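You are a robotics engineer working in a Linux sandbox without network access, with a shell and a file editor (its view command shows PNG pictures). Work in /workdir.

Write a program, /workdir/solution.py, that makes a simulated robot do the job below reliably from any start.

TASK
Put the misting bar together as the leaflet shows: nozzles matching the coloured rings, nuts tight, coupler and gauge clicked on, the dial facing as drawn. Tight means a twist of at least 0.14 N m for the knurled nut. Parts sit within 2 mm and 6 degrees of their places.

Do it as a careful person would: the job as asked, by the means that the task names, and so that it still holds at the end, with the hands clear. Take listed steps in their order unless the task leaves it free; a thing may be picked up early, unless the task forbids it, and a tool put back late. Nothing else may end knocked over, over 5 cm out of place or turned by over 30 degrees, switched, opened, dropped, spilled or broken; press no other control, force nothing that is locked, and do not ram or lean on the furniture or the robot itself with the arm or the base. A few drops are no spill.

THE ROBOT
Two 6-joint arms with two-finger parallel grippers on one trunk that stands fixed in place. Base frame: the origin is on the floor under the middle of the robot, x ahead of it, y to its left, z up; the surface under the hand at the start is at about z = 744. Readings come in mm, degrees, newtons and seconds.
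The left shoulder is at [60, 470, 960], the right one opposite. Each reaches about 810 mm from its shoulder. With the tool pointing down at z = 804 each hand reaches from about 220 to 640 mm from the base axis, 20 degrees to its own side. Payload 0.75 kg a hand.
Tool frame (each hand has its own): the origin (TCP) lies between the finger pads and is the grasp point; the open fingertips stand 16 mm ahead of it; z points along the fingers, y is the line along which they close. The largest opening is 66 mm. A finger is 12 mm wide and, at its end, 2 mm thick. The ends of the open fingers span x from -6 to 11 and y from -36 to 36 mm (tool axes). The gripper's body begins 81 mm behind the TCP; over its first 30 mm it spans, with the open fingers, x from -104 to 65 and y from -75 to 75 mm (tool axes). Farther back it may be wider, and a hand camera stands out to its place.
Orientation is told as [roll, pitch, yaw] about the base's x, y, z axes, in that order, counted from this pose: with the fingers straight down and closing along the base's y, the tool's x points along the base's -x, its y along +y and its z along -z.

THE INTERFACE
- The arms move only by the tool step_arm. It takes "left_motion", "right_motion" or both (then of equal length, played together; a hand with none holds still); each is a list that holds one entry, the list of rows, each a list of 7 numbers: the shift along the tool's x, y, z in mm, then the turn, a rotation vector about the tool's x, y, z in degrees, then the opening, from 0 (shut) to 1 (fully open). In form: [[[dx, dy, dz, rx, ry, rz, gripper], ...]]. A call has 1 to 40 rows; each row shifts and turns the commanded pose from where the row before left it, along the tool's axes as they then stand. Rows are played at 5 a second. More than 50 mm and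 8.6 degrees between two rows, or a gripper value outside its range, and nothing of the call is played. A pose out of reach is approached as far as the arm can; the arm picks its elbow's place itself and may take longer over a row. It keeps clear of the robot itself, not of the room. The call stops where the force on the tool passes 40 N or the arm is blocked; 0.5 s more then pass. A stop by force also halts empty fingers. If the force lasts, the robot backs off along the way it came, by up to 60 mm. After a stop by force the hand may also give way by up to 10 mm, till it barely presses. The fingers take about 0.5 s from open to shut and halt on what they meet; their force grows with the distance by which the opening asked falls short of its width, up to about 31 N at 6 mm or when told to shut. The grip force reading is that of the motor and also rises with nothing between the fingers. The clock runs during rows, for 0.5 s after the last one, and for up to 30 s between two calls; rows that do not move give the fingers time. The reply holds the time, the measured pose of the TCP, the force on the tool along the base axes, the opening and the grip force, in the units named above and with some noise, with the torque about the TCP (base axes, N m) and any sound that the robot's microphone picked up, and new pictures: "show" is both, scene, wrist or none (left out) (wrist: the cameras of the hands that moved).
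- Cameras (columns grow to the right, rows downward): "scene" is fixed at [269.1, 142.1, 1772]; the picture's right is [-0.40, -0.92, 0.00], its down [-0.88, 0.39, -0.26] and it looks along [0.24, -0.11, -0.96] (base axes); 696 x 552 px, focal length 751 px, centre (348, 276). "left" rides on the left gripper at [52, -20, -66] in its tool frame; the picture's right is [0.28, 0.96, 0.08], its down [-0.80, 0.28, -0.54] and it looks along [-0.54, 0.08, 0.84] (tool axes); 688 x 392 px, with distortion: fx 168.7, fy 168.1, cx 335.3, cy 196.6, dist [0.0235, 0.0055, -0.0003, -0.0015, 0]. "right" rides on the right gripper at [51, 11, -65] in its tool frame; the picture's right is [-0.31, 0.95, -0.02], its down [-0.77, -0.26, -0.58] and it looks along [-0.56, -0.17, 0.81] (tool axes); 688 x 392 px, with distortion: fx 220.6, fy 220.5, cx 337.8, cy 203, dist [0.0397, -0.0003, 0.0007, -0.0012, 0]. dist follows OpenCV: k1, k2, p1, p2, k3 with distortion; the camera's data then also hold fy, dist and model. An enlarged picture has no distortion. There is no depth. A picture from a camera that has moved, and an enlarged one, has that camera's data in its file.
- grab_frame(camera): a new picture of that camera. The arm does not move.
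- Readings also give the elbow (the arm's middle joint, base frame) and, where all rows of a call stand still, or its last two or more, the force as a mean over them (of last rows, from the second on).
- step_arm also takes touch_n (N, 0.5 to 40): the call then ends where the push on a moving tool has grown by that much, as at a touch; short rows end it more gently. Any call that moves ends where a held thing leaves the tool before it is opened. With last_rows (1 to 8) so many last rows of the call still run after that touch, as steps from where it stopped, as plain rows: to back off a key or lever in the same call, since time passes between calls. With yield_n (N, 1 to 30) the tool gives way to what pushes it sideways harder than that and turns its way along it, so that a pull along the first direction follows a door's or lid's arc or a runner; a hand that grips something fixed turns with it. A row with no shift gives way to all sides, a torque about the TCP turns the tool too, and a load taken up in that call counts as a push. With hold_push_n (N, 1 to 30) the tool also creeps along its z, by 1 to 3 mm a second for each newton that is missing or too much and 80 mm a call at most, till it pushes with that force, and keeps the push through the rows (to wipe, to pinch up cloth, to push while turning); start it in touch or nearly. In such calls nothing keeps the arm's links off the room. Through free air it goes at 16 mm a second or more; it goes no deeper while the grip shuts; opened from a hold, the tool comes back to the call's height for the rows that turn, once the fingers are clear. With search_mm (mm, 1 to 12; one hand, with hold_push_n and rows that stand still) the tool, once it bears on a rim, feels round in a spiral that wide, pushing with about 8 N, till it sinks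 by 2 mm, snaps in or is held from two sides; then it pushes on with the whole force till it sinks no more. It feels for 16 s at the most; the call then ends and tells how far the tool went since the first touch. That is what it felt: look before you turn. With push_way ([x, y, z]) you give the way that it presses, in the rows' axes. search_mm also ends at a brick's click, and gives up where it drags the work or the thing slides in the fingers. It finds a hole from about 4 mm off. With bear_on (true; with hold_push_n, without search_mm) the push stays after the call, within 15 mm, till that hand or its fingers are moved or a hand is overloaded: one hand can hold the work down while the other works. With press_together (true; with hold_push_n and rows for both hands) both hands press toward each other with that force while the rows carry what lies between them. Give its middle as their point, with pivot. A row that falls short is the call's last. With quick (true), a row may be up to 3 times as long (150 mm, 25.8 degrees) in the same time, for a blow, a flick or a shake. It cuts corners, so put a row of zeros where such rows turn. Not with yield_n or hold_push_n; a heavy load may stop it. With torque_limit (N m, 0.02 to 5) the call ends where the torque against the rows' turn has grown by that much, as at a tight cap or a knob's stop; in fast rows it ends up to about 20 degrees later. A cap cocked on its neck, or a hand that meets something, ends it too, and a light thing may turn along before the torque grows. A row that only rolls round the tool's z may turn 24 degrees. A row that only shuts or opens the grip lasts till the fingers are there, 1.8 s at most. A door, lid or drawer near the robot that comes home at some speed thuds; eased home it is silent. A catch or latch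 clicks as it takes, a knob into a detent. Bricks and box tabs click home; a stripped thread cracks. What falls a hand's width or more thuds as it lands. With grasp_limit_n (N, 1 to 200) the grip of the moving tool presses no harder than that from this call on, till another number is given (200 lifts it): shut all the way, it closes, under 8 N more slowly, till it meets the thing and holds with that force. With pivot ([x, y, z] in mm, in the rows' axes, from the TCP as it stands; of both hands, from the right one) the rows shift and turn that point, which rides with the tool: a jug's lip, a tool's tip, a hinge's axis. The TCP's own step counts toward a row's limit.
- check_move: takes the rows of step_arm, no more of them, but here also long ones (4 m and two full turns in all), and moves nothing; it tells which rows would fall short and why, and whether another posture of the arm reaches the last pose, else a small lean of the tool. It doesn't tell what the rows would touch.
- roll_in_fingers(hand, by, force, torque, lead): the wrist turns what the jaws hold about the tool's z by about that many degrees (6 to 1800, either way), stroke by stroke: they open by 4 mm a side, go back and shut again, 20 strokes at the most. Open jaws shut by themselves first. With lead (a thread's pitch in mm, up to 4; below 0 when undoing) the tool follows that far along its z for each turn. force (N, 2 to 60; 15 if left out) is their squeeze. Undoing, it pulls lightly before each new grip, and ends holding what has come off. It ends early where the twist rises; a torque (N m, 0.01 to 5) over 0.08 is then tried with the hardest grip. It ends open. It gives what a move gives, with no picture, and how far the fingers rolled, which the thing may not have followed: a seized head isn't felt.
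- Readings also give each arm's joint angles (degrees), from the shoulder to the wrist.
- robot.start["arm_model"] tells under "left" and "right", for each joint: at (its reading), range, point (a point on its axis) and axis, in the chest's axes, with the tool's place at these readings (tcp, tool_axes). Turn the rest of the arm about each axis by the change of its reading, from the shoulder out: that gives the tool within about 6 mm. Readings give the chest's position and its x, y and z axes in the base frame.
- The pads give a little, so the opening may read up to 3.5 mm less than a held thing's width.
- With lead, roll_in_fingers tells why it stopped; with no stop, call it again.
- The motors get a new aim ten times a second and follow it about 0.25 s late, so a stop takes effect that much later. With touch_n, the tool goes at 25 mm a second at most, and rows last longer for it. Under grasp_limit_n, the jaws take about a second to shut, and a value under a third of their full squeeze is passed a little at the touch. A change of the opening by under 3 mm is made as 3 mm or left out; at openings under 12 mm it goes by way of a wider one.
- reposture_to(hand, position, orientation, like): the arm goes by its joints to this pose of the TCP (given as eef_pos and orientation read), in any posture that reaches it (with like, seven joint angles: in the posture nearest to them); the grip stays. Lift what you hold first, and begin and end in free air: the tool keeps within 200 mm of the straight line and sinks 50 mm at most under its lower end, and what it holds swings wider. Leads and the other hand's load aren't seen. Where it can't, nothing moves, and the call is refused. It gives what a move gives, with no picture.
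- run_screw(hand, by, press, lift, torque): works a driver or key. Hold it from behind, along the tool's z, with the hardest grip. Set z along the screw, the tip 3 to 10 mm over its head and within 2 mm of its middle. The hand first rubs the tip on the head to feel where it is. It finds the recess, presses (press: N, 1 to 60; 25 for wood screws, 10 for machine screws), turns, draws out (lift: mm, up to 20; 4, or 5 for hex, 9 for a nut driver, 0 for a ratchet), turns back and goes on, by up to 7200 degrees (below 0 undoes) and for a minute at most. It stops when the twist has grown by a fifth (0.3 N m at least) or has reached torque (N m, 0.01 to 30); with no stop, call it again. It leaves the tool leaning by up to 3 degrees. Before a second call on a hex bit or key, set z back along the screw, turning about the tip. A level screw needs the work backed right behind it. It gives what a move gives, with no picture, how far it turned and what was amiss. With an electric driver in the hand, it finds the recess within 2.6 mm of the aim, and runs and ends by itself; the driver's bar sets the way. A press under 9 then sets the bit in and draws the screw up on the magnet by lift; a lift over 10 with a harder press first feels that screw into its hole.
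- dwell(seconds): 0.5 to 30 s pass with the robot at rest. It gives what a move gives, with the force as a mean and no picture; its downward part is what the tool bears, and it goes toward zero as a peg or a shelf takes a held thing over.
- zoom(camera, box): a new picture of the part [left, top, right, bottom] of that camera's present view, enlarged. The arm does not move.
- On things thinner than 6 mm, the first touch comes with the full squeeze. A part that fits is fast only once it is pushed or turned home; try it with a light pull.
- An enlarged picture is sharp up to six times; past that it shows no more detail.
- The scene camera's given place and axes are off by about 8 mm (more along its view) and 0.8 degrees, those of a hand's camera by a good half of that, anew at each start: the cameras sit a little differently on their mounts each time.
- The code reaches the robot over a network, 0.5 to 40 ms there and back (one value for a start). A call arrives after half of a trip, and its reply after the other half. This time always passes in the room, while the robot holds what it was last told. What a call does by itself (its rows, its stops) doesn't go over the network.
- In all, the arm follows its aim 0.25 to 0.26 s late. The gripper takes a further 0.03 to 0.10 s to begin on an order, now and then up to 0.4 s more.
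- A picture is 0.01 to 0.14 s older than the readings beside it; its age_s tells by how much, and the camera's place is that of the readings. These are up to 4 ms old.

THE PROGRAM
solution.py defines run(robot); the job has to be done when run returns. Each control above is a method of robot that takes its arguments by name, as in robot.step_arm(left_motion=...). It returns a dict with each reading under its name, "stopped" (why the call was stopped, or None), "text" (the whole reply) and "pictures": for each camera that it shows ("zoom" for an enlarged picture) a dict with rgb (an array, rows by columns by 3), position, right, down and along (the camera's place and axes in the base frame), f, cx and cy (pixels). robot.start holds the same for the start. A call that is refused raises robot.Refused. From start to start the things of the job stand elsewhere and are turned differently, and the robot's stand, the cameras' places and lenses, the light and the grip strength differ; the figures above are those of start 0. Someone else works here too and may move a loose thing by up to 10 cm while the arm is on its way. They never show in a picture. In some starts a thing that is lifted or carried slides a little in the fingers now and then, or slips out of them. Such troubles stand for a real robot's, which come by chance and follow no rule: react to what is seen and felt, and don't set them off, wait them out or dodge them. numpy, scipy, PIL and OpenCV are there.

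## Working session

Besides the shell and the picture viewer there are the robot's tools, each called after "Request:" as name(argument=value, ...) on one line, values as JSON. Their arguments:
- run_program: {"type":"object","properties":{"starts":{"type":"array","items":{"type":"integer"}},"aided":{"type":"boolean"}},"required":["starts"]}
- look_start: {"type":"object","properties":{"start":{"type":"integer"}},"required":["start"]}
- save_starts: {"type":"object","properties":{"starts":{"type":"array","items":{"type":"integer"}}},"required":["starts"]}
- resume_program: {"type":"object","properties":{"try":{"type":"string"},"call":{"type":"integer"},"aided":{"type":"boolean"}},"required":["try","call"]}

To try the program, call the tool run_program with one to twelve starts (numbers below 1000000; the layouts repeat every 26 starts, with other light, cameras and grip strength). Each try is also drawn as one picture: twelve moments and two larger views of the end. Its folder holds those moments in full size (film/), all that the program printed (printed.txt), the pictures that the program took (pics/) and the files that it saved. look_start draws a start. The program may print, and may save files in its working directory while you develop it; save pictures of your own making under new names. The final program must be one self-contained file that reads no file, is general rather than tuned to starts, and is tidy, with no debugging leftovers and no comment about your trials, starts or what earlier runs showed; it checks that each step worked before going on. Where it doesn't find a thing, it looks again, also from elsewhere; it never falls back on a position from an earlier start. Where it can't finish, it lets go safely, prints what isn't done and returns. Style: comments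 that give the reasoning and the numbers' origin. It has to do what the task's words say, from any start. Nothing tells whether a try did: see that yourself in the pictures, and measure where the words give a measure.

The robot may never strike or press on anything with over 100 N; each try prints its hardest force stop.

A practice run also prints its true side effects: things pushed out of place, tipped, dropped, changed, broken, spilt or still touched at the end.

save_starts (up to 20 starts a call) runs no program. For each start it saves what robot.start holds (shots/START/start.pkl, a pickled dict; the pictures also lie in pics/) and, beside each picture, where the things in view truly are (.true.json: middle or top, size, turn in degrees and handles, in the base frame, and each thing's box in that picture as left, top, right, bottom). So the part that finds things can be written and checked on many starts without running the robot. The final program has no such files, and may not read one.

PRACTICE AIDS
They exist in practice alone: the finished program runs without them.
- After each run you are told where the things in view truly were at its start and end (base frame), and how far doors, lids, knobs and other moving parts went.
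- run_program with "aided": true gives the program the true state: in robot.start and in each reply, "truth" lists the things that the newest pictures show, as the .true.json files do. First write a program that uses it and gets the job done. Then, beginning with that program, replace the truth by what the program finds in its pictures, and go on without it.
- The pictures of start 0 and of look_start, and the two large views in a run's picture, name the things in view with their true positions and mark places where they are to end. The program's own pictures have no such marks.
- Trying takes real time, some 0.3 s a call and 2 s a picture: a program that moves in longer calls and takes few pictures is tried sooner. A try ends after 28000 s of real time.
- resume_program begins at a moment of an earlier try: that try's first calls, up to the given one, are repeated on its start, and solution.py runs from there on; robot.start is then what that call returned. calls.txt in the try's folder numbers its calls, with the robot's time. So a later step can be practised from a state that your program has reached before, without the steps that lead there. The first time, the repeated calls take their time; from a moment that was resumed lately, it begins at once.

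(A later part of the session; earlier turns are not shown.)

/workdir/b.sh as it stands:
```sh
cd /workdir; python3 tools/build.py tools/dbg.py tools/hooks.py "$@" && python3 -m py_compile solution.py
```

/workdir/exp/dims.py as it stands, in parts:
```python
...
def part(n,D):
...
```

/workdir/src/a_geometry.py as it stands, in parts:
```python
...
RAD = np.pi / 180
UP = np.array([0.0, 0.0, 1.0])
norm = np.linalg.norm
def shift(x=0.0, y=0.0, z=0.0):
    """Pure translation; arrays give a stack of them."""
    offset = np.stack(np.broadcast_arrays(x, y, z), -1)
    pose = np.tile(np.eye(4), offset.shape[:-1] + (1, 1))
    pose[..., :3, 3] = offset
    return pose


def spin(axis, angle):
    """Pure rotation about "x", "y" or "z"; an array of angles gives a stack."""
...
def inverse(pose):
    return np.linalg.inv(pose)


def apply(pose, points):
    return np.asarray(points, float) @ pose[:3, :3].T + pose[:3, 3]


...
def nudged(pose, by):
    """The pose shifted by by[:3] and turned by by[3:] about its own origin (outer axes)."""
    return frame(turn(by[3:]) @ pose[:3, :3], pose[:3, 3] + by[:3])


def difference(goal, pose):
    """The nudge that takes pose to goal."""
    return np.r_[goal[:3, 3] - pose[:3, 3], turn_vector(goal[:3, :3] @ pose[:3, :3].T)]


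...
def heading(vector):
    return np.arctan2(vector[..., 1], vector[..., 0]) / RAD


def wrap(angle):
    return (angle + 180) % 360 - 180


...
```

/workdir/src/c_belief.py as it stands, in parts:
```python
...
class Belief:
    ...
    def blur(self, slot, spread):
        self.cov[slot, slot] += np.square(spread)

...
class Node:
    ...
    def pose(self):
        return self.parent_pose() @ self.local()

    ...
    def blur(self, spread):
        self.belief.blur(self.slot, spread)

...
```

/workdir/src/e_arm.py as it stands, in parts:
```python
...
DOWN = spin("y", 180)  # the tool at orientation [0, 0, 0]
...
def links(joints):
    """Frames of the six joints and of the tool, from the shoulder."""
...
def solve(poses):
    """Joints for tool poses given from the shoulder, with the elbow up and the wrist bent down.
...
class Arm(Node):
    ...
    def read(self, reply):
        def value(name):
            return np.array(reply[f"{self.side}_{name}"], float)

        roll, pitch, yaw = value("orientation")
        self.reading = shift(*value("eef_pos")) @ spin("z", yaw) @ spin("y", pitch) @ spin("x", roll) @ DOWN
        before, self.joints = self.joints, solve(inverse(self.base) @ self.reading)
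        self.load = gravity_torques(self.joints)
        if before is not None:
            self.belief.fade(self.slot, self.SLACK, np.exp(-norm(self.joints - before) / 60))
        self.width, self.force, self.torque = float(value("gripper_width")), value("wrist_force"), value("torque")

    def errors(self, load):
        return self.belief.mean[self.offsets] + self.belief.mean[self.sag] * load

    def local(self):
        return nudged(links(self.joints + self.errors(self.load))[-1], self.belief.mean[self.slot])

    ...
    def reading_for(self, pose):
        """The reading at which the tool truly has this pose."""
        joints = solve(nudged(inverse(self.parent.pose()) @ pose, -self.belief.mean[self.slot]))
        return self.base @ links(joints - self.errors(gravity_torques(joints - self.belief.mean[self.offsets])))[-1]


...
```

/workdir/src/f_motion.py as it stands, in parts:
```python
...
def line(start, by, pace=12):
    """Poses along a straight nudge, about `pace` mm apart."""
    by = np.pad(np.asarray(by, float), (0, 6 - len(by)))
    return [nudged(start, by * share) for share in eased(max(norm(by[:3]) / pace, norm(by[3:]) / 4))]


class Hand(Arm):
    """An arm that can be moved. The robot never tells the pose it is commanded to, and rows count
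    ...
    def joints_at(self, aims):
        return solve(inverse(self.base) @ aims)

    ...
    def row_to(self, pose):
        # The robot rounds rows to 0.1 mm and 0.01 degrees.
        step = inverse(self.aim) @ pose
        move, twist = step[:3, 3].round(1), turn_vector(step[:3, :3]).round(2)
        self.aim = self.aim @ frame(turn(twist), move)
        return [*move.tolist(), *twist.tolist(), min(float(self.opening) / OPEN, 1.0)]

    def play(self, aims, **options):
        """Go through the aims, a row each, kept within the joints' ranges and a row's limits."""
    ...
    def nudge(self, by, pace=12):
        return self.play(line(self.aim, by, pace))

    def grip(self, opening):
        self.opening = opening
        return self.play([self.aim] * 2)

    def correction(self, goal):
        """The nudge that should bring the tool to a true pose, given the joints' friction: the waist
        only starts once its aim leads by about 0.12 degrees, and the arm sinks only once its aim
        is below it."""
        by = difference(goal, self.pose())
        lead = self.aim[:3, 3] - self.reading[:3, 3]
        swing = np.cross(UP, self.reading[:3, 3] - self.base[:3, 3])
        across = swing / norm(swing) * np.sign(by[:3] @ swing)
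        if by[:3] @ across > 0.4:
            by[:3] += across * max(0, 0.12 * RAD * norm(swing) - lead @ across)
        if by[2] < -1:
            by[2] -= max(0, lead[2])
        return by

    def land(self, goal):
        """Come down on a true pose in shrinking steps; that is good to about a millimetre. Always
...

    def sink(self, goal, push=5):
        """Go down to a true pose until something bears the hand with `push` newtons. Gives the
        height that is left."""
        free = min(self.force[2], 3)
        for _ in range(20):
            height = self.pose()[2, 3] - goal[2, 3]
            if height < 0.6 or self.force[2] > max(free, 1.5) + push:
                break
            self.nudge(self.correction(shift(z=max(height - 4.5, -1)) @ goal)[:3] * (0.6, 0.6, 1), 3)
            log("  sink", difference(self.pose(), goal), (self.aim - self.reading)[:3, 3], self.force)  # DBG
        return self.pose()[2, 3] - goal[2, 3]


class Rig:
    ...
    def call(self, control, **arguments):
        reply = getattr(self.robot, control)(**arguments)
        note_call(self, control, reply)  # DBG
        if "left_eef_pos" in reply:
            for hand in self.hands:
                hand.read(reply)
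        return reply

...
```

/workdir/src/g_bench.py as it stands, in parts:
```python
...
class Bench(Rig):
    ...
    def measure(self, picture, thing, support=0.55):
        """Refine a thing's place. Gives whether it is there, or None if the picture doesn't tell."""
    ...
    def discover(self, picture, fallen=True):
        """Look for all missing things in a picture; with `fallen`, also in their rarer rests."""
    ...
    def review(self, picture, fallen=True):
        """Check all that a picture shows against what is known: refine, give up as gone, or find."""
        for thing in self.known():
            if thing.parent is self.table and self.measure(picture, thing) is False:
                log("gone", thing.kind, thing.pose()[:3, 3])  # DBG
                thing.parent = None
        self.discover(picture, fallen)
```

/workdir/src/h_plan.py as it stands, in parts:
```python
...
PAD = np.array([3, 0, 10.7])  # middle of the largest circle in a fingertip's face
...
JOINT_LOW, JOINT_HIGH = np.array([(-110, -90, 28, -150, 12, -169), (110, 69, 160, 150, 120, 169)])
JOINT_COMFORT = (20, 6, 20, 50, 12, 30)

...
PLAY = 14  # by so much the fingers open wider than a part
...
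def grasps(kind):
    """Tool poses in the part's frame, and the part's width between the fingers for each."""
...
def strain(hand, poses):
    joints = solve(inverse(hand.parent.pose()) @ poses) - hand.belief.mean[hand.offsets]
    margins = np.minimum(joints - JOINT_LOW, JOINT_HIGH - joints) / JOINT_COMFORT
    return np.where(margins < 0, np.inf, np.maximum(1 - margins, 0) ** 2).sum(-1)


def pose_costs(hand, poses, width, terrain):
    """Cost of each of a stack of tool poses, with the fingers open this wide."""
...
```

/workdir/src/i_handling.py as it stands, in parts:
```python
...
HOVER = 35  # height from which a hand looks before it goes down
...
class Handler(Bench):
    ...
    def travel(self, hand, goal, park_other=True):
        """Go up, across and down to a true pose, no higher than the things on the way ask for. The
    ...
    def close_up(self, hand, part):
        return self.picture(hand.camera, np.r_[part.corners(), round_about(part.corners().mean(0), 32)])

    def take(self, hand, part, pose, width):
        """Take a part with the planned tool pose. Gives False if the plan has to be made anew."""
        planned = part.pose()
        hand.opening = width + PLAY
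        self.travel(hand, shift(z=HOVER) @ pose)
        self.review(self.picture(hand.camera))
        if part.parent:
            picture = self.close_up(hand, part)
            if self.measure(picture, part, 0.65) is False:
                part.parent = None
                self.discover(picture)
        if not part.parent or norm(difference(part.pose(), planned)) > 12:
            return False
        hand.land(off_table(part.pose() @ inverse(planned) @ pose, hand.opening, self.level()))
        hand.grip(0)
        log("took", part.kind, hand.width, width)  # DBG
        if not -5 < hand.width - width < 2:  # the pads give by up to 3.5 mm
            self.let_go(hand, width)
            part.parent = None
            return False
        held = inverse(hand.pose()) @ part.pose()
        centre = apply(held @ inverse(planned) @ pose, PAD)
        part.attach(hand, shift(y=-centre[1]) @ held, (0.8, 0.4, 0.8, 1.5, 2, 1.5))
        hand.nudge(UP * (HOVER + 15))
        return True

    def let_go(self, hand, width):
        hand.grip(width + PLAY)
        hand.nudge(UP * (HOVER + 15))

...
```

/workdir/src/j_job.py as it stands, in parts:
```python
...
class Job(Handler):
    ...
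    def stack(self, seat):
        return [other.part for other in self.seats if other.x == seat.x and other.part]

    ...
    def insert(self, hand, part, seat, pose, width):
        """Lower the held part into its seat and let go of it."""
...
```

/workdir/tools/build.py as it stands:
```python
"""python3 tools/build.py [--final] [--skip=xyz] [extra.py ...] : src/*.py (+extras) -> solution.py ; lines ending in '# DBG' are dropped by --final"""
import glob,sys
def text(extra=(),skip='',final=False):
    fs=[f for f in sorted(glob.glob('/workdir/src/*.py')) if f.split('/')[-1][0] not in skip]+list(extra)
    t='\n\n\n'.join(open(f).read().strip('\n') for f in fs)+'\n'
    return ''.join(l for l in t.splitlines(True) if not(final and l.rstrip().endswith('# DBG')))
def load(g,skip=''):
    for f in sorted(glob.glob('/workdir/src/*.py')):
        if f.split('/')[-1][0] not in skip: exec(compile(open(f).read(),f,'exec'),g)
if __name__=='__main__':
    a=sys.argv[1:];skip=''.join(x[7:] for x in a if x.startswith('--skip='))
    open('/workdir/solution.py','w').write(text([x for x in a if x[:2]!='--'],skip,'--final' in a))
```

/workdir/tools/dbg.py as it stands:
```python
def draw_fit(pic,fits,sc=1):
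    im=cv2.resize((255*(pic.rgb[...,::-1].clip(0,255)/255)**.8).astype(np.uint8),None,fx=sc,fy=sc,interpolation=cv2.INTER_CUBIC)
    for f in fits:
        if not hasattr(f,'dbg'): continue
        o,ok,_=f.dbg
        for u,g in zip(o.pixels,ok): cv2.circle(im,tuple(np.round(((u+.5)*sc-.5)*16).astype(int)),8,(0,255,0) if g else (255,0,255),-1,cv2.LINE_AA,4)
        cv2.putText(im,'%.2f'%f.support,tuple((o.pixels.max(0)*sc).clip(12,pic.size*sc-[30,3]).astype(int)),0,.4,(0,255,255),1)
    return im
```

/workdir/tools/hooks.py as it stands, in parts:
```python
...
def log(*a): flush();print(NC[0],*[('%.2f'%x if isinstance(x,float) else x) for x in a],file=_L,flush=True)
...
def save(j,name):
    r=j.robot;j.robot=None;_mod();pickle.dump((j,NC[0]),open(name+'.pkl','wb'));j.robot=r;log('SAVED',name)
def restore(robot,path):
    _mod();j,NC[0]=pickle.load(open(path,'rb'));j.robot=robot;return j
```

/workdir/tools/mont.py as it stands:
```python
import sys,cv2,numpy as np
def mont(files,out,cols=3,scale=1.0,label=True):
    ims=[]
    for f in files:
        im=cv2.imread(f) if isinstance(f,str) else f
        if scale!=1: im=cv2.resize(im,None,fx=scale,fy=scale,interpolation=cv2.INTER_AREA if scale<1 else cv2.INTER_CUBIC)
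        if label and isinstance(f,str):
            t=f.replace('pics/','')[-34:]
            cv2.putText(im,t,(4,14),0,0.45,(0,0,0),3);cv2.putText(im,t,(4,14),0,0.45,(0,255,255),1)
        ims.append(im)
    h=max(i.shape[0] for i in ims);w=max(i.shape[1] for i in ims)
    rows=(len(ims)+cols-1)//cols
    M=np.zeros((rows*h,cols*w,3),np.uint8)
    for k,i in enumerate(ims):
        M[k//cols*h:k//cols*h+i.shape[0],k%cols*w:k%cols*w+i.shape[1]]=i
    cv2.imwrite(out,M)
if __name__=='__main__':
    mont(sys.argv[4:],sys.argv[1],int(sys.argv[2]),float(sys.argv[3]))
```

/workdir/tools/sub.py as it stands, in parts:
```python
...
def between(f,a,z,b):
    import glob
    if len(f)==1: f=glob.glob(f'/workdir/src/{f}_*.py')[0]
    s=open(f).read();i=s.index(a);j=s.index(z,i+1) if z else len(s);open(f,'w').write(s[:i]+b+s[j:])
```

```bash
cd /workdir && d=$(ls -d runs/* | tail -1); grep -vE ' (see|land|sink) ' $d/log.txt | cut -c1-170 | head -100
```

```text
24 SAVED prep
24 LEG strainer [313.9 240.2] left cost 1.0 to -120 lean [0. 0.]
32 took strainer 16.50 17.80
36 hold strainer 0.92 [-0.7 -0.1  0.4  0.4 -0.6  0.1] 0.89 [-0.9 -0.1  0.6  0.4 -0.6  0.1]
45 inserted strainer -120 -0.52
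48 seated True [ 0.2  0.4 -0.1  0.1 -0.1  0. ]
48 LEG strainer [405.5 -70.1] right cost 1.0 to 120 lean [25. 25.]
56 took strainer 16.50 17.80
60 hold strainer 0.95 [-0.4  0.2  0.3 -0.6 -0.6  0. ] 0.96 [-0.5  0.2  0.5 -0.7 -0.6 -0.1]
70 inserted strainer 120 -0.25
73 seated True [ 0.9 -0.1  0.1  0.2  0.6  0. ]
73 LEG strainer [617.  197.5] left cost 1.0 to -60 lean [25. 25.]
83 took strainer 16.50 17.80
87 hold strainer 0.81 [-0.6 -0.   0.7  0.3 -0.3  0. ] 0.83 [-0.8 -0.   1.   0.4 -0.3  0.2]
97 inserted strainer -60 1.64
100 seated True [ 0.2 -0.7 -0.1  0.4  0.6  0. ]
100 LEG strainer [511.2 337.5] left cost 1.0 to 0 lean [25. 25.]
107 took strainer 16.50 17.80
111 hold strainer 0.75 [-0.2 -0.3 -0.1  0.7  0.  -0.2] 0.73 [-0.2 -0.3 -0.1  0.6 -0.  -0.4]
122 inserted strainer 0 0.59
125 seated True [ 0.4  0.2 -0.  -0.1 -0.   0. ]
125 LEG strainer [ 585.8 -108.3] right cost 1.1 to 60 lean [25. 25.]
133 took strainer 16.50 17.80
137 hold strainer 0.86 [-0.7 -0.2  0.4  0.3 -0.3 -0.2] 0.84 [-0.9 -0.2  0.7  0.3 -0.3 -0.2]
146 inserted strainer 60 2.01
149 seated True [-0.3  0.5  0.1 -0.6 -0.2  0. ]
149 SAVED strainer
149 LEG yellow nozzle [293.  116.5] left cost 0.1 to -60 lean [5. 5.]
158 took yellow nozzle 12.60 13.50
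162 hold yellow nozzle 0.75 [ 0.3 -0.1 -0.   0.6  0.8  0.1] 0.77 [ 0.1 -0.   1.   1.   3.4 -0.1]
167 inserted yellow nozzle -60 -0.58
170 seated True [-0.5  0.2  0.1  0.3 -0.3  0. ]
170 LEG yellow nozzle [ 370.9 -144.4] right cost 0.1 to 120 lean [5. 5.]
178 took yellow nozzle 12.00 13.50
182 hold yellow nozzle 0.75 [ 1.8 -0.   0.6 -0.7  1.  -0.3] 0.69 [ 1.7 -0.1  1.1 -0.8  1.8 -0.1]
188 inserted yellow nozzle 120 -0.48
191 seated True [-0.5  0.5 -0.  -0.6 -0.9  0. ]
191 LEG green nozzle [392.6   6.5] left cost 0.3 to 0 lean [15. 15.]
199 took green nozzle 12.60 13.50
203 hold green nozzle 0.80 [-0.5 -0.2 -0.1  1.   0.3 -0.6] 0.82 [-0.6 -0.2  0.   1.   1.  -0.7]
209 inserted green nozzle 0 -0.43
212 seated True [0.1 0.2 0.  0.1 0.  0. ]
212 LEG green nozzle [ 409.4 -328.8] right cost 0.4 to 60 lean [20. 20.]
220 took green nozzle 12.30 13.50
224 hold green nozzle 0.76 [ 0.6  0.  -0.3  0.  -0.5  0.1] 0.76 [ 0.7  0.1 -0.6  0.1 -0.9  0.1]
230 inserted green nozzle 60 0.29
233 seated True [-0.   0.5  0.1  0.2  0.1  0. ]
233 LEG red nozzle [602.6  98.8] left cost 1.6 to -120 lean [25. 25.]
240 took red nozzle 12.60 13.50
244 hold red nozzle 0.71 [-1.   0.   0.2 -0.4 -0.4  0.2] 0.68 [-1.3  0.   0.5 -0.2 -1.5  0.1]
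250 inserted red nozzle -120 0.43
253 seated True [-0.4 -0.6  0.   0.1  0.6  0. ]
253 SAVED nozzle
253 LEG nut [333.3  20.4] left cost 0.0 to -120 lean [0. 0.]
261 took nut 30.50 31.60
265 hold nut 0.88 [-0.9 -0.   0.1  0.5 -0.3 -0.3] 0.86 [-1.1 -0.   0.1  0.3 -1.4 -0.4]
276 inserted nut -120 -0.77
279 seated True [-0.8 -1.2 -0.3  0.4 -0.2  0. ]
279 LEG nut [569.2 350. ] left cost 0.1 to -60 lean [5. 5.]
281 gone nut [569.1 350.  745.5]
283 LEG nut [508.4 405.4] left cost 0.1 to -60 lean [5. 5.]
287 LEG nut [ 326.9 -137.7] left cost 0.6 to 0 lean [25. 25.]
294 took nut 30.80 31.60
298 hold nut 0.91 [-1.4  0.1 -0.  -0.   0.1  0.4] 0.91 [-1.6  0.1  0.2 -0.1 -0.1  0.5]
305 inserted nut 0 0.48
308 seated True [-0.1 -0.1 -0.1  0.   0.9  0. ]
308 LEG nut [ 625.8 -188.9] right cost 0.8 to 120 lean [20. 20.]
316 took nut 30.80 31.60
320 hold nut 0.90 [-0.4 -0.   0.2  0.  -0.1  0.2] 0.94 [-0.4 -0.   0.3  0.1 -0.3  0.3]
331 inserted nut 120 0.32
334 seated True [ 0.2  0.1 -0.   0.4  0.1  0. ]
334 LEG nut [ 604.2 -144.4] right cost 0.4 to 60 lean [20. 20.]
341 took nut 30.80 31.60
345 hold nut 0.99 [-0.5 -0.   0.5 -0.2 -0.4 -0. ] 1.00 [-0.6 -0.1  0.6 -0.3 -0.7 -0.2]
354 inserted nut 60 0.10
357 seated True [ 0.2  0.1  0.1 -0.7 -0.8  0. ]
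357 LEG nut [501.2 395.3] left cost 2.6 to -60 lean [45. 50.]
360 gone nut [501.2 395.3 761.8]
361 LEG nut [508.3 405.9] left cost 0.1 to -60 lean [10. 10.]
365 LEG nut [491.8 426.5] left cost 1.9 to -60 lean [42.1 45. ]
367 gone nut [491.8 426.6 761.8]
369 LEG nut [508.4 405.7] left cost 0.0 to -60 lean [5. 5.]
376 took nut 30.80 31.60
380 hold nut 0.70 [-0.2 -0.  -0.4  0.6 -0.9 -0.4] 0.65 [-0.3 -0.1 -0.4  1.  -2.4 -0.8]
391 inserted nut -60 -0.24
394 seated True [-0.4 -0.1 -0.2  0.7 -0.2  0. ]
394 SAVED nut
```

```bash
cd /workdir && d=runs/025_start1; grep -E '^(28[1-7]|36[0-9]) ' $d/log.txt | cut -c1-170; rm -f v/a.png; python3 tools/mont.py v/a.png 2 0.8 $d/d0285.jpg $d/d0286.jpg $d/d0287.jpg $d/d0394.jpg 2>&1 | tail -1; ls $d/d028*
```

```text
281   see left bar0.92/60 nut0.00/113
281 gone nut [569.1 350.  745.5]
281   see left +nut0.90/125 nut0.90/125
282   see left nut0.00/123
283   see scene +nut1.00/116 nut1.00/116
283 LEG nut [508.4 405.4] left cost 0.1 to -60 lean [5. 5.]
285   see left bar1.00/32 nut1.00/113
286   see left nut0.49/115
287   see scene +nut0.91/84 nut0.90/81
287 LEG nut [ 326.9 -137.7] left cost 0.6 to 0 lean [25. 25.]
360   see left bar1.00/35 rac0.78/34 nut0.34/105
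360 gone nut [501.2 395.3 761.8]
360   see left +nut0.78/105 nut0.78/105
361   see left nut0.64/109
361 LEG nut [508.3 405.9] left cost 0.1 to -60 lean [10. 10.]
363   see left bar1.00/27 nut0.95/114
364   see left nut0.49/116
365   see scene +nut0.75/107 nut0.75/107
365 LEG nut [491.8 426.5] left cost 1.9 to -60 lean [42.1 45. ]
367   see left bar0.99/182 rac0.87/541 nut0.00/106
367 gone nut [491.8 426.6 761.8]
367   see left +nut0.83/111 nut0.83/111
368   see left nut0.44/114
369   see scene +nut1.00/116 nut1.00/116
369 LEG nut [508.4 405.7] left cost 0.0 to -60 lean [5. 5.]
runs/025_start1/d0281.jpg
runs/025_start1/d0282.jpg
runs/025_start1/d0283.jpg
runs/025_start1/d0285.jpg
runs/025_start1/d0286.jpg
runs/025_start1/d0287.jpg
runs/025_start1/d0289.jpg
```

View /workdir/v/a.png

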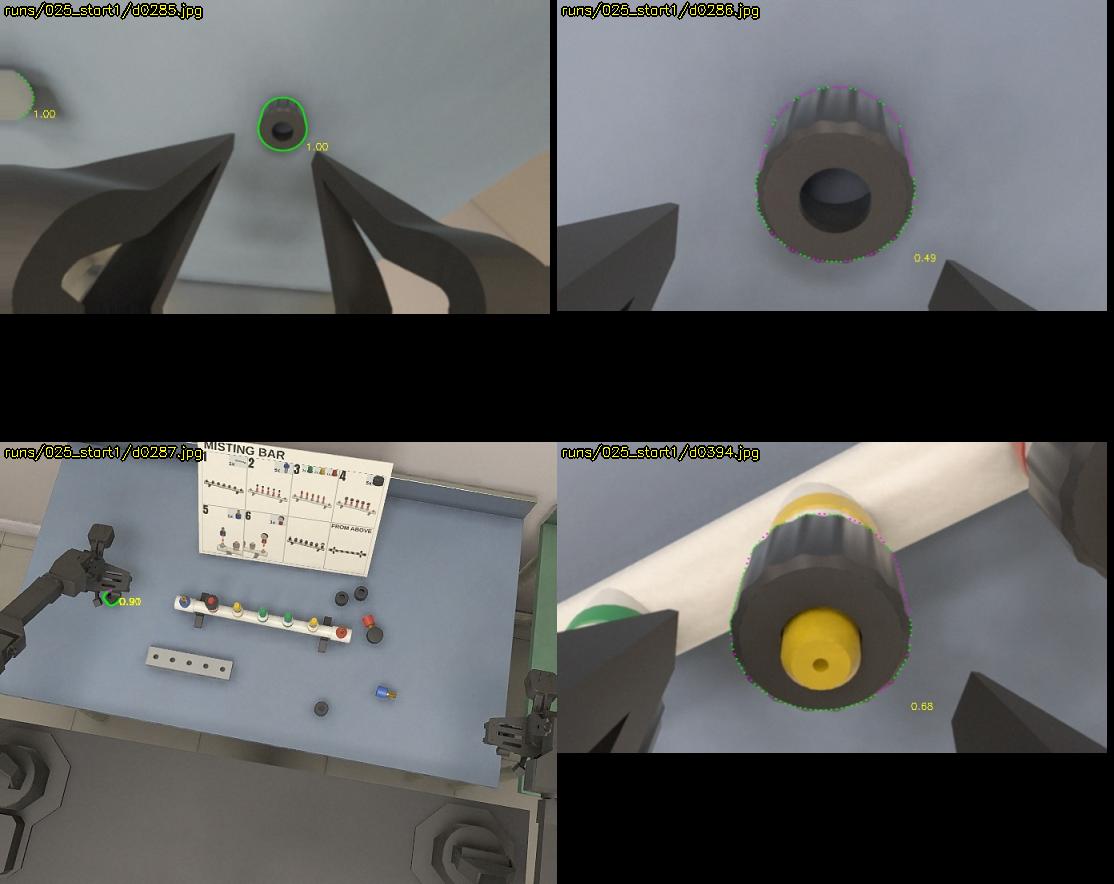

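```bash
cd /workdir
python3 - <<'EOF'
import sys;sys.path.insert(0,'tools');from sub import *
sub('i','''        if part.parent:
            picture = self.close_up(hand, part)
            if self.measure(picture, part, 0.65) is False:
                part.parent = None
                self.discover(picture)
''','')
EOF
cat > exp/x5.py <<'EOF'
def stroke_plan(self,seat):
    holds,widths=grasps('nut');heads=np.arange(360,-360,-5)
    place=self.bar.pose()@seat.place
    poses=place@spin('z',heads)[:,None]@holds
    terrain=self.terrain(*self.stack(seat));best=(0,)
    for hand in self.hands:
        costs=pose_costs(hand,poses,widths[0]+PLAY,terrain)
        run=np.zeros(len(holds),int)
        for k,row in enumerate(costs):
            run=(run+1)*np.isfinite(row)
            merit=run*-holds[:,2,2]**3
            g=merit.argmax()
            if merit[g]>best[0]: best=(merit[g],hand,holds[g],heads[k-run[g]+1],heads[k])
    return best[1:]
def state(h,tag,G):
    log(tag,'e',difference(h.pose(),G),'lead',h.joints_at(h.aim)-h.joints,'F',h.force.round(0),'T %.2f %.2f'%(h.torque[2],-h.torque@h.reading[:3,2]),h.width)
def run(robot):
    j=restore(robot,'/workdir/runs/025_start1/nut.pkl')
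    for s in j.seats[10:15]:
        h,hold,a,b=stroke_plan(j,s);log(s.x,h.side,np.degrees(np.arcsin(hold[0,2])),a-b)
    s=j.seats[12];nut=s.part
    for mode in ['ff','ff','push','push']:
        h,hold,a,b=stroke_plan(j,s)
        P=lambda x:j.bar.pose()@shift(s.x,0,nut.local()[2,3])@spin('z',x)@hold
        h.opening=46;j.travel(h,shift(z=HOVER)@P(a))
        j.bar.blur((3,3,0,0,0,1));nut.blur((.3,.3,1,.5,.5,0));pic=j.picture(h.camera);j.review(pic);j.measure(pic,nut)
        log('bar',j.bar.pose()[:2,3],heading(j.bar.pose()[:3,0]),'nut',difference(nut.local(),s.place))
        h.land(P(a));h.grip(0);state(h,'grip',P(a))
        xs=np.linspace(a,b,int((a-b)/5)+1)
        q=np.array([h.joints_at(h.reading_for(P(x))) for x in xs])
        lead=h.joints_at(h.aim)-q[0]
        if mode=='ff':
            sg=np.tanh(np.gradient(q,axis=0)/.1)
            qq=q+(h.joints-q[0])+sg*[.15,1.6,.55,.65,.3,.35]+[0,-.8+.3,-.1,0,0,0]
        else: qq=q+lead
        A=h.base@links(qq)[-1]
        try:
            if mode=='ff':
                for k in range(0,len(xs),3):
                    h.play(list(A[k:k+3]));state(h,'%s %d'%(mode,a-xs[k:k+3][-1]),P(xs[k:k+3][-1]))
            else:
                for k in range(0,len(xs),6):
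                    h.play(list(A[k:k+6]),hold_push_n=3,push_way=(-h.pose()[2,:3]).tolist());state(h,'%s %d'%(mode,a-xs[k:k+6][-1]),P(xs[k:k+6][-1]))
        except Blocked as e: log('blocked',e)
        j.let_go(h,32)
EOF
bash b.sh exp/x5.py
```

```text
(no output)
```

Request:
resume_program(try="025_start1", call=394)

```text
start 1: the program ran to its end; ended at 695 s after 56 calls; force stops 0; side effects: none; picture: runs/026_start1/film.png
truly, at the start (base frame, mm): misting bar middle [521.0, 30.0, 779.0], turned -91.0 degrees; strainer middle [319.0, 237.0, 765.0], turned 176.0 degrees; red nozzle middle [607.0, 95.0, 756.0], turned 19.0 degrees; strainer middle [409.0, -73.0, 765.0], turned 21.0 degrees; yellow nozzle middle [297.0, 113.0, 756.0], turned -135.0 degrees; strainer middle [621.0, 193.0, 765.0], turned -19.0 degrees; green nozzle middle [412.0, -332.0, 756.0], turned 21.0 degrees; strainer middle [589.0, -112.0, 765.0], turned 92.0 degrees; green nozzle middle [397.0, 3.0, 756.0], turned 47.0 degrees; strainer middle [516.0, 334.0, 765.0], turned 86.0 degrees; yellow nozzle middle [374.0, -148.0, 756.0], turned 151.0 degrees; knurled nut middle [574.0, 346.0, 757.0], turned 176.0 degrees; knurled nut middle [608.0, -149.0, 757.0], turned 157.0 degrees; knurled nut middle [330.0, -141.0, 757.0], turned 108.0 degrees; knurled nut middle [629.0, -193.0, 757.0], turned 33.0 degrees; knurled nut middle [337.0, 17.0, 757.0], turned -113.0 degrees
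truly, at the end (base frame, mm): misting bar middle [518.0, 27.0, 779.0], turned -94.0 degrees; red nozzle middle [527.0, 146.0, 829.0], turned 6.0 degrees; yellow nozzle middle [523.0, 86.0, 829.0], turned -166.0 degrees; green nozzle middle [513.0, -33.0, 829.0], turned -33.0 degrees; green nozzle middle [518.0, 27.0, 829.0], turned 12.0 degrees; yellow nozzle middle [509.0, -93.0, 829.0], turned 50.0 degrees; knurled nut middle [523.0, 87.0, 821.0], turned 136.0 degrees; knurled nut middle [514.0, -33.0, 821.0], turned 168.0 degrees; knurled nut middle [518.0, 27.0, 819.0], turned 7.0 degrees; knurled nut middle [509.0, -93.0, 821.0], turned 38.0 degrees; knurled nut middle [527.0, 147.0, 822.0], turned 153.0 degrees; hose coupler middle [393.0, -286.0, 760.0], turned -97.0 degrees; pressure gauge middle [542.0, -232.0, 759.0], turned -58.0 degrees; strainer holder middle [384.0, 181.0, 757.0], turned -91.0 degrees; leaflet middle [769.0, 10.0, 879.0], turned -89.0 degrees
```

```bash
cd /workdir && cat > l.sh <<'EOF'
# usage: bash l.sh [exclude-regex] [run dir]
cd /workdir; d=${2:-$(ls -dt runs/* | head -1)}; grep -vE "^[0-9]+ +(${1:-see|land|sink}) " $d/log.txt | sed -E 's/ +/ /g;s/\[ /[/g;s/ \]/]/g' | cut -c1-190
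EOF
bash l.sh | head -70
```

```text
394 -120 left 0.00 335
394 -60 left 0.00 335
394 0 left 25.00 125
394 60 right 25.00 120
394 120 right 5.00 195
396 bar [515.5 32.] -91.70 nut [-0.1 0.4 -0.7 0.1 0.7 0.]
402 grip e [1.8 1.7 -12.5 -0.3 -0.6 0.5] lead [-0.3 -0.4 1.6 0. -0.7 -0.1] F [3. -0. -0.] T -0.07 0.00 30.00
403 ff 10 e [0.2 2.1 -12.2 -0.9 -0.1 0.4] lead [0. -2.1 0.5 -0.1 -0.1 0.1] F [11. -12. -2.] T 0.07 -0.10 30.00
404 ff 25 e [-2.4 2.6 -12.3 -0.9 0.3 0.9] lead [0.1 -2.2 0.7 -0.1 -0.5 0.4] F [11. -12. -4.] T 0.08 0.01 30.00
405 ff 40 e [-3.3 2.5 -12.2 -0.8 0.6 1.2] lead [0.2 -2.5 1.3 0.1 -1. 0.3] F [10. -11. -4.] T 0.03 -0.04 30.00
406 ff 55 e [-4.8 3. -12.1 -0.8 0.6 1.3] lead [0.3 -2.1 0.5 0.2 -0.4 0.2] F [8. -9. -4.] T 0.01 -0.00 30.00
407 ff 70 e [-5.5 2.8 -12.6 -0.6 0.7 2.] lead [0.5 1.1 -0.7 0.2 0.3 0.6] F [-8. 7. 3.] T 0.08 0.04 30.00
408 ff 85 e [-6.1 2. -13. -0.1 0.9 2.1] lead [0.6 1. -0.5 0.1 -0.1 0.5] F [-13. 10. 6.] T 0.08 0.04 30.00
409 ff 100 e [-6.1 1.3 -12.7 0. 1.3 2.] lead [0.5 1.1 -0.6 0.6 -0.3 0.1] F [-14. 9. 5.] T 0.11 0.03 30.00
410 ff 115 e [-4.5 0. -13. 0.1 1.4 2.3] lead [0.5 1. -0.4 0.6 -0.3 0.2] F [-14. 10. 6.] T 0.09 0.01 30.00
411 ff 125 e [-2.9 -2.2 -11.9 0.3 1.5 2.6] lead [0.6 0.6 0.5 0.3 -0.8 0.8] F [-15. 9. 7.] T 0.09 0.02 30.00
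415 bar [513.4 33.6] -92.15 nut [-0.1 0.6 -1.4 0.1 0.6 0.]
418 grip e [1.5 -0.5 -8.4 0. -0.1 -0.2] lead [0. -1.7 0.6 0.2 -0.3 -0.3] F [7. -8. 1.] T 0.04 -0.05 30.80
419 ff 10 e [1.3 -0.5 -8.4 -0.2 0.1 -0.3] lead [0.1 -2.1 0.5 -0.3 -0.3 0.1] F [12. -13. -2.] T 0.08 -0.08 30.80
420 ff 25 e [0.9 -0.8 -8.3 -0.3 0.3 -0.1] lead [0.1 -2.1 0.5 -0.2 -0.4 0.2] F [11. -12. -4.] T 0.04 -0.09 30.80
421 ff 40 e [0.7 -1.2 -8.4 -0.4 0.1 0.1] lead [0.2 -2. 0.2 -0.3 0.1 0.5] F [11. -11. -2.] T 0.03 -0.05 30.80
422 ff 55 e [0.2 -1.5 -8.7 -0.3 0.4 0.4] lead [0.2 0.6 -0.5 -0.1 0.2 0.6] F [-2. 3. 1.] T 0.04 0.00 30.80
423 ff 70 e [-0. -1.7 -8.9 -0.3 0.5 -0.1] lead [0.1 0.8 -0.3 0.2 -0. -0.1] F [-10. 8. 3.] T 0.07 -0.08 30.80
424 ff 85 e [-0.2 -2. -8.8 -0.1 0.7 -0.1] lead [0.2 0.5 0.4 0. -0.7 0.1] F [-12. 9. 3.] T 0.06 -0.05 30.80
425 ff 100 e [-0.4 -2.6 -8.7 -0.3 0.8 -0.1] lead [0.2 0.2 0.9 0.1 -0.9 0.2] F [-3. 2. 7.] T 0.00 -0.01 30.80
426 ff 105 e [-0.8 -2.3 -8.8 -0.7 0.6 0.5] lead [0.2 1.3 -1.3 0.4 0.7 0.3] F [-10. 8. 3.] T 0.08 0.06 30.80
430 bar [514. 32.] -92.31 nut [-0.1 0.6 -2.4 0.2 0.4 0.]
433 grip e [-0.2 0.5 -0.3 0.5 0.2 0.3] lead [0. -1.2 2.3 0.2 -1.4 -0.1] F [-9. 11. 0.] T -0.06 0.05 30.50
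434 push 25 e [0.7 -0.1 -0.7 0.5 -0.3 0.3] lead [0.2 -0.4 0.6 -0.5 -0.2 0.6] F [6. -8. 7.] T 0.04 -0.06 30.50
435 push 55 e [0.5 -0.2 -1. 0.4 -0.2 -0.1] lead [0.1 -0.3 0.4 -0.3 0. 0.3] F [3. -2. 5.] T 0.02 -0.02 30.50
436 push 85 e [0.1 -0.1 -1.3 0.1 -0.2 0.2] lead [0.1 0. -0.4 -0.1 0.8 0.4] F [-13. 12. 8.] T 0.03 -0.03 30.50
437 push 115 e [1. -1.7 -1.1 -0.1 -0.2 0.1] lead [0.1 -0.7 1.1 0.1 0.2 0.4] F [-10. 8. 5.] T 0.06 0.00 30.50
441 bar [514.4 31.7] -92.75 nut [-0.2 0.7 -3. 0.3 0.3 0.]
444 grip e [0.1 -0.4 -4.6 0.5 0.3 -0.1] lead [0.1 -1. 1. 0.1 -0.1 0.] F [-4. 7. 2.] T 0.00 -0.01 30.00
445 push 25 e [2. -1.4 -4.8 0.8 0.2 0.4] lead [0.1 -1.3 1.5 -0.2 -0.5 0.6] F [4. -5. 8.] T 0.05 0.02 30.20
446 push 55 e [1.8 -1.3 -4.8 0.8 0. -0.4] lead [0.2 -0.8 0.5 -0.4 0.2 0.2] F [6. -6. 6.] T 0.01 -0.13 30.00
447 push 85 e [0.1 -1. -5.1 0.4 0. -0.4] lead [0.2 -0.3 -0.6 -0.2 1. 0.3] F [-13. 13. 5.] T 0.08 -0.01 30.00
448 push 110 e [0.4 -2.1 -5.1 0.1 -0.3 -0.5] lead [0.3 -0.3 -0.5 -0.1 1.4 0.1] F [-12. 11. 3.] T 0.07 -0.07 30.20
```

```bash
cd /workdir && bash l.sh xx | grep land | head -24; echo; bash l.sh xx runs/025_start1 | grep -B1 -E 'took' | grep land | cut -c1-50 | awk '{printf "%s %s %s | ", $4,$5,$6}'
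```

```text
396 land left [2.6 -1.1 -38.4 -0. -0.2 -0.3] [0.1 1.2 -3.2] [-3.2 7. 0.2]
397 land left [-0.2 2.5 -15.4 0.2 0.1 -0.1] [1.2 2.9 -5.] [1.5 -3.1 2.4]
398 land left [3.6 -3.2 18. -1.5 -1.2 0.] [5.1 -0.5 18.8] [8.2 -11.7 -1.9]
399 land left [-4.5 3.9 -17.6 1.1 1. -0.1] [-0.2 4.3 -17.4] [-10.4 11.2 2.6]
400 land left [-2.9 -2.4 12.3 0.3 0.6 -0.4] [-2.4 1.2 -4.7] [8.5 -7.3 7.9]
415 land left [-1.4 0.2 -20.4 -1.1 -1.1 -0.4] [0.7 -1.3 15.1] [7.6 -8.3 -1.4]
416 land left [2.3 -1.1 15.2 -0.7 -0.5 0.] [2.6 -2.9 22.4] [11. -13.3 -2.4]
417 land left [-1.1 1.2 7.2 -0. 0.1 0.1] [2.7 -0.7 14.3] [7. -8.8 -1.5]
430 land left [0.6 -0.7 -42.3 0.4 0.1 -0.1] [-0.5 1.5 -6.6] [-0.9 1.3 1.5]
431 land left [-0.2 0.3 -12.4 -0. -0.2 -0.2] [-0.1 1.2 -4.] [-8.8 9.9 1.1]
432 land left [0.1 0.1 -1.2 -0.2 -0.4 -0.1] [0.1 1.3 -0.8] [3.4 -4.5 1.3]
441 land left [0.2 0.8 -32.8 0.5 0.2 -0.4] [-0.4 1.5 2.4] [-3.1 4.7 0.8]
442 land left [0.6 -0.6 -2.6 -0.4 -0.2 0.1] [0.6 1.4 9.1] [-0.4 -0.1 1.1]
443 land left [0.2 0.2 4.7 -0.5 -0.4 0.1] [0.8 1.6 5.6] [-5.3 6.7 1.7]

[-0.1 -0.8 -0.1 | [0.1 0.5 -0.6 | [0.6 2.7 0.5 | [0.8 -0.9 1.7 | [1.3 0.4 2.9 | [-0.9 0.7 1.5 | [-0.3 0.4 0.3 | [1. -0.7 0.8 | [0.9 0.7 -0.1 | [1.5 0.2 0.7 | [0.1 0.8 2.4 | [-0.2 -0.2 0.1 | [-0. -0.3 -0.4 | [0. 0.9 -0.1 | [0.3 1.3 0.2 | 
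```

```bash
cd /workdir
python3 - <<'EOF'
import sys;sys.path.insert(0,'tools');from sub import *
between('f','    def correction(','    def sink(','''    def settle(self):
        """Make the aim known again after the robot has shifted it by itself. Needs free air."""
        roll, pitch, yaw = Rotation.from_matrix((self.aim @ DOWN)[:3, :3]).as_euler("xyz", degrees=True)
        self.rig.call("reposture_to", hand=self.side, position=self.aim[:3, 3].tolist(),
                      orientation=[roll, pitch, yaw], like=self.angles.tolist())

    def correction(self, goal, turn=False):
        """The nudge that should bring the tool down to a true pose, given the joints' friction."""
        by = difference(goal, self.pose()) * np.repeat([1, turn], 3)
        lead = self.aim[:3, 3] - self.reading[:3, 3]
        out, across = spin("z", self.joints[0])[:3, :2].T
        # The waist only starts once its aim leads by about 0.12 degrees.
        side = np.sign(by[:3] @ across) * across
        if by[:3] @ side > 0.4:
            by[:3] += side * max(0, 0.12 * RAD * norm(self.reading[:2, 3] - self.base[:2, 3]) - lead @ side)
        # Going in or out, shoulder and elbow work against each other. The one that has to reverse
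        # sticks, and the tool drops; so no more of that is asked than the descent makes up for.
        outward, downward = self.joints_at(shift(*np.c_[out, -UP]) @ self.reading)[:, 1] - self.joints[1]
        limit = max(-by[2], 1) * max(downward / max(outward, 1e-3), 0.6 * (self.joints[2] > 70))
        by[:3] += out * (np.clip(by[:3] @ out, -limit, limit) - by[:3] @ out)
        return by

    def land(self, goal):
        """Come down on a true pose in shrinking steps; that is good to about a millimetre. Always
        sinking keeps the friction on one side. Only the first step turns, as turns shake the wrist."""
        for attempt in range(3):
            error = difference(goal, self.pose())
            if attempt or norm(error[3:]) > 3:
                aim = nudged(self.aim, error)
                aim[2, 3] = self.reading_for(goal)[2, 3] + 55
                self.play(line(self.aim, difference(aim, self.aim), 20) + line(aim, -35 * UP))
            for step, share in enumerate((0.35, 0.35, 0, 0)):
                error = difference(goal, self.pose())
                log("  land", self.side, error, (self.aim - self.reading)[:3, 3], self.joints[2])  # DBG
                if error[2] < -1.5:
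                    self.nudge(self.correction(shift(z=-error[2] * share) @ goal, turn=step == 0), 6)
            error = difference(goal, self.pose())
            log("  landed", attempt, error)  # DBG
            if norm(error[:2]) < 2.8 and error[2] < 4:
                break

''')
sub('f','self.correction(shift(z=max(height - 4.5, -1)) @ goal)[:3] * (0.6, 0.6, 1)','self.correction(shift(z=max(height - 4.5, -1)) @ goal)[:3] * (0.6, 0.6, 1)')
sub('e','''        self.width, self.force''','''        self.angles = value("joint angles")
        self.width, self.force''')
sub('h',"JOINT_COMFORT = (20, 6, 20, 50, 12, 30)","JOINT_COMFORT = (20, 6, 35, 50, 12, 30)")
sub('h',"np.maximum(1 - margins, 0) ** 2).sum(-1)","np.maximum(1 - margins, 0) ** 2) @ (1, 1, 2, 1, 1, 1)")
sub('exp/x5.py',"            run=(run+1)*np.isfinite(row)","            run=(run+1)*np.isfinite(row)*(el[k]>np.where(run,38,48))")
sub('exp/x5.py',"        run=np.zeros","        el=(solve(inverse(hand.parent.pose())@poses)-hand.errors(hand.load))[...,2]\n        run=np.zeros")
between('exp/x5.py',"    s=j.seats[12]",None,'''    for s,modes in((j.seats[10],['v','v','v','fine']),(j.seats[12],['l']*13)):
      nut=s.part;tot=0
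      for mode in modes:
        h,hold,a,b=stroke_plan(j,s)
        if mode=='v': b=a-310
        P=lambda x:j.bar.pose()@shift(s.x,0,nut.local()[2,3])@spin('z',x)@hold
        h.opening=46;j.travel(h,shift(z=HOVER)@P(a))
        j.bar.blur((3,3,0,0,0,1));nut.blur((.1,.1,1,.2,.2,0));pic=j.picture(h.camera);j.review(pic);j.measure(pic,nut)
        log('bar',j.bar.pose()[:2,3],heading(j.bar.pose()[:3,0]),'nut %.2f'%nut.local()[2,3],'after',tot)
        h.land(P(a));h.grip(0)
        xs=np.linspace(a,b,int((a-b)/(8 if mode=='v' else 5))+1)
        q=np.array([h.joints_at(h.reading_for(P(x))) for x in xs])
        A=h.base@links(q+h.joints_at(h.aim)-q[0])[-1]
        o=dict(hold_push_n=3,push_way=(-h.pose()[2,:3]).tolist())
        try:
            if mode=='fine':
                n=0
                for k in range(0,len(xs),2):
                    h.play(list(A[k:k+2]),**o);log(tot+a-xs[k:k+2][-1],'T %.2f'%h.torque[2],'lag %.1f'%(h.joints_at(h.aim)-h.joints)[5],h.width)
                    n+=h.torque[2]>.2
                    if n>2: break
            else:
                r=h.play(list(A[1:]),torque_limit=.12,**o)
                if not tot: log([l for l in r['text'].split('\\n') if not l.startswith(('left_','right_','chest'))])
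        except Blocked as e: log('blocked',e,a-wrap(heading((inverse(j.bar.pose())@h.pose()@inverse(hold))[:3,0])-(a+b)/2)-(a+b)/2)
        tot+=a-b;log('T %.2f'%h.torque[2],h.force.round(0),h.width)
        j.let_go(h,32);p=h.reading.copy();h.settle()
        if tot<700: log('settle',difference(h.reading,p),difference(h.aim,h.reading))
''')
EOF
bash b.sh exp/x5.py
```

```text
(no output)
```

Request:
resume_program(try="025_start1", call=394)

```text
start 1: the program crashed; ended at 738 s after 60 calls; force stops 0; side effects: none; picture: runs/027_start1/film.png
truly, at the start (base frame, mm): misting bar middle [521.0, 30.0, 779.0], turned -91.0 degrees; strainer middle [319.0, 237.0, 765.0], turned 176.0 degrees; red nozzle middle [607.0, 95.0, 756.0], turned 19.0 degrees; strainer middle [409.0, -73.0, 765.0], turned 21.0 degrees; yellow nozzle middle [297.0, 113.0, 756.0], turned -135.0 degrees; strainer middle [621.0, 193.0, 765.0], turned -19.0 degrees; green nozzle middle [412.0, -332.0, 756.0], turned 21.0 degrees; strainer middle [589.0, -112.0, 765.0], turned 92.0 degrees; green nozzle middle [397.0, 3.0, 756.0], turned 47.0 degrees; strainer middle [516.0, 334.0, 765.0], turned 86.0 degrees; yellow nozzle middle [374.0, -148.0, 756.0], turned 151.0 degrees; knurled nut middle [574.0, 346.0, 757.0], turned 176.0 degrees; knurled nut middle [608.0, -149.0, 757.0], turned 157.0 degrees; knurled nut middle [330.0, -141.0, 757.0], turned 108.0 degrees; knurled nut middle [629.0, -193.0, 757.0], turned 33.0 degrees; knurled nut middle [337.0, 17.0, 757.0], turned -113.0 degrees
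truly, at the end (base frame, mm): misting bar middle [518.0, 29.0, 779.0], turned -92.0 degrees; red nozzle middle [522.0, 148.0, 829.0], turned 7.0 degrees; yellow nozzle middle [520.0, 89.0, 829.0], turned -164.0 degrees; green nozzle middle [517.0, -31.0, 829.0], turned -29.0 degrees; green nozzle middle [518.0, 29.0, 829.0], turned 14.0 degrees; yellow nozzle middle [515.0, -91.0, 829.0], turned 52.0 degrees; knurled nut middle [519.0, 89.0, 821.0], turned 139.0 degrees; knurled nut middle [516.0, -31.0, 821.0], turned 172.0 degrees; knurled nut middle [518.0, 29.0, 822.0], turned 100.0 degrees; knurled nut middle [515.0, -91.0, 821.0], turned 41.0 degrees; knurled nut middle [521.0, 149.0, 815.0], turned 156.0 degrees; hose coupler middle [393.0, -286.0, 760.0], turned -97.0 degrees; pressure gauge middle [542.0, -232.0, 759.0], turned -58.0 degrees; strainer holder middle [384.0, 181.0, 757.0], turned -91.0 degrees; leaflet middle [769.0, 10.0, 879.0], turned -89.0 degrees
Traceback (most recent call last):
  File "solution.py", line 1505, in run
    j.let_go(h,32);p=h.reading.copy();h.settle()
    ~~~~~~~~^^^^^^
  File "solution.py", line 1276, in let_go
    hand.grip(width + PLAY)
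    ~~~~~~~~~^^^^^^^^^^^^^^
  File "solution.py", line 743, in grip
    return self.play([self.aim] * 2)
           ~~~~~~~~~^^^^^^^^^^^^^^^^
  File "solution.py", line 735, in play
    raise Blocked(reply["stopped"] or "a pose was out of reach")
<run_path>.Blocked: a pose was out of reach
```

```bash
cd /workdir && bash l.sh | head -120
```

```text
394 -120 left 0.00 335
394 -60 left 15.00 140
394 0 left 25.00 95
394 60 right 30.00 105
394 120 right 15.00 140
396 bar [514.3 32.9] -91.51 nut 62.03 after 0
400 landed 0 [0.4 1.3 0.6 0.8 0.9 -0.1]
402 ['time_s: 636.7', "left joints allow a turn about the tool's z of: [30.0, -310.0]"]
402 T 0.02 [9. -6. 4.] 30.80
405 settle [0.4 0.8 -2.9 0.2 -0.2 -0.3] [2.9 -2.8 21.4 -1.2 -1.8 0.1]
408 bar [514.4 32.3] -91.58 nut 60.51 after 310
411 landed 0 [-0.1 -0.4 0.8 -0.2 -0.2 0.1]
413 T 0.02 [10. -8. 6.] 30.20
416 settle [1.4 -0.8 0. -0.3 -0.3 0.] [4.3 -3. 27.3 -1.7 -2.3 0.]
419 bar [514.8 32.3] -91.63 nut 59.01 after 620
423 landed 0 [-0.5 -0.2 0.4 0.4 0.8 -0.1]
425 T 0.05 [7. -5. 6.] 30.50
431 bar [514.5 32.6] -91.60 nut 57.43 after 930
434 landed 0 [1.1 -0.6 0.3 -0.3 -0.1 0.1]
436 935.00 T 0.05 lag 0.6 30.80
437 945.00 T 0.05 lag 0.5 30.80
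438 955.00 T 0.06 lag 0.6 30.80
439 965.00 T -0.01 lag 0.4 30.80
440 975.00 T 0.09 lag 0.7 30.80
441 985.00 T 0.06 lag 0.7 30.80
442 995.00 T 0.06 lag 0.6 30.80
443 1005.00 T 0.08 lag 0.4 30.80
444 1015.00 T 0.04 lag 0.7 30.80
445 1025.00 T 0.04 lag 0.5 30.80
446 1035.00 T 0.07 lag 0.7 30.80
447 1045.00 T 0.01 lag 0.4 30.80
448 1055.00 T 0.02 lag 0.6 30.80
449 1065.00 T 0.16 lag 1.0 30.80
450 1075.00 T 0.24 lag 1.0 30.80
451 1085.00 T 0.39 lag 1.8 30.80
452 1095.00 T 0.13 lag 0.9 30.20
453 1105.00 T 0.71 lag 2.9 30.20
453 T 0.71 [-2. -1. 4.] 30.20
454 TEXT step_arm left hand out of reach, approached as far as the arm can: row 1 (row 1: the arm can't take that pose from this posture; short by 0.0 mm and 3.0 degrees)
```

```bash
cd /workdir
python3 - <<'EOF'
import sys;sys.path.insert(0,'tools');from sub import *
sub('f','''        self.opening = opening
        return self.play([self.aim] * 2)''','''        self.opening = opening
        self.rig.call("step_arm", **{self.side + "_motion": [[self.row_to(self.aim)] * 2]})''')
sub('exp/x5.py',"((j.seats[10],['v','v','v','fine']),(j.seats[12],['l']*13))","((j.seats[10],['v']*4),(j.seats[12],['l']*14),(j.seats[11],['l']*14),(j.seats[13],['l']*14),(j.seats[14],['l']*14))")
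sub('exp/x5.py',"                if not tot: log(","                if 0: log(")
sub('exp/x5.py',"        except Blocked as e: log(","        except Blocked as e:\n            log(")
sub('exp/x5.py',"        tot+=a-b;log('T %.2f'%h.torque[2],h.force.round(0),h.width)\n","""            T=['%.2f'%h.torque[2]]
            for k in range(8):
                c=shift(*apply(h.pose(),PAD))
                h.play([c@spin('z',-4)@inverse(c)@h.aim],**o);T.append('%.2f/%.2f'%(h.torque[2],-h.torque@h.reading[:3,2]))
                if h.torque[2]>.36: done=1;break
            log(*T,h.width)
        tot+=a-b
""")
sub('exp/x5.py',"        if tot<700: log('settle',difference(h.reading,p),difference(h.aim,h.reading))\n","        if done: break\n    save(j,'tight')\n")
sub('exp/x5.py',"tot=0","tot=done=0")
EOF
bash b.sh exp/x5.py
```

```text
(no output)
```

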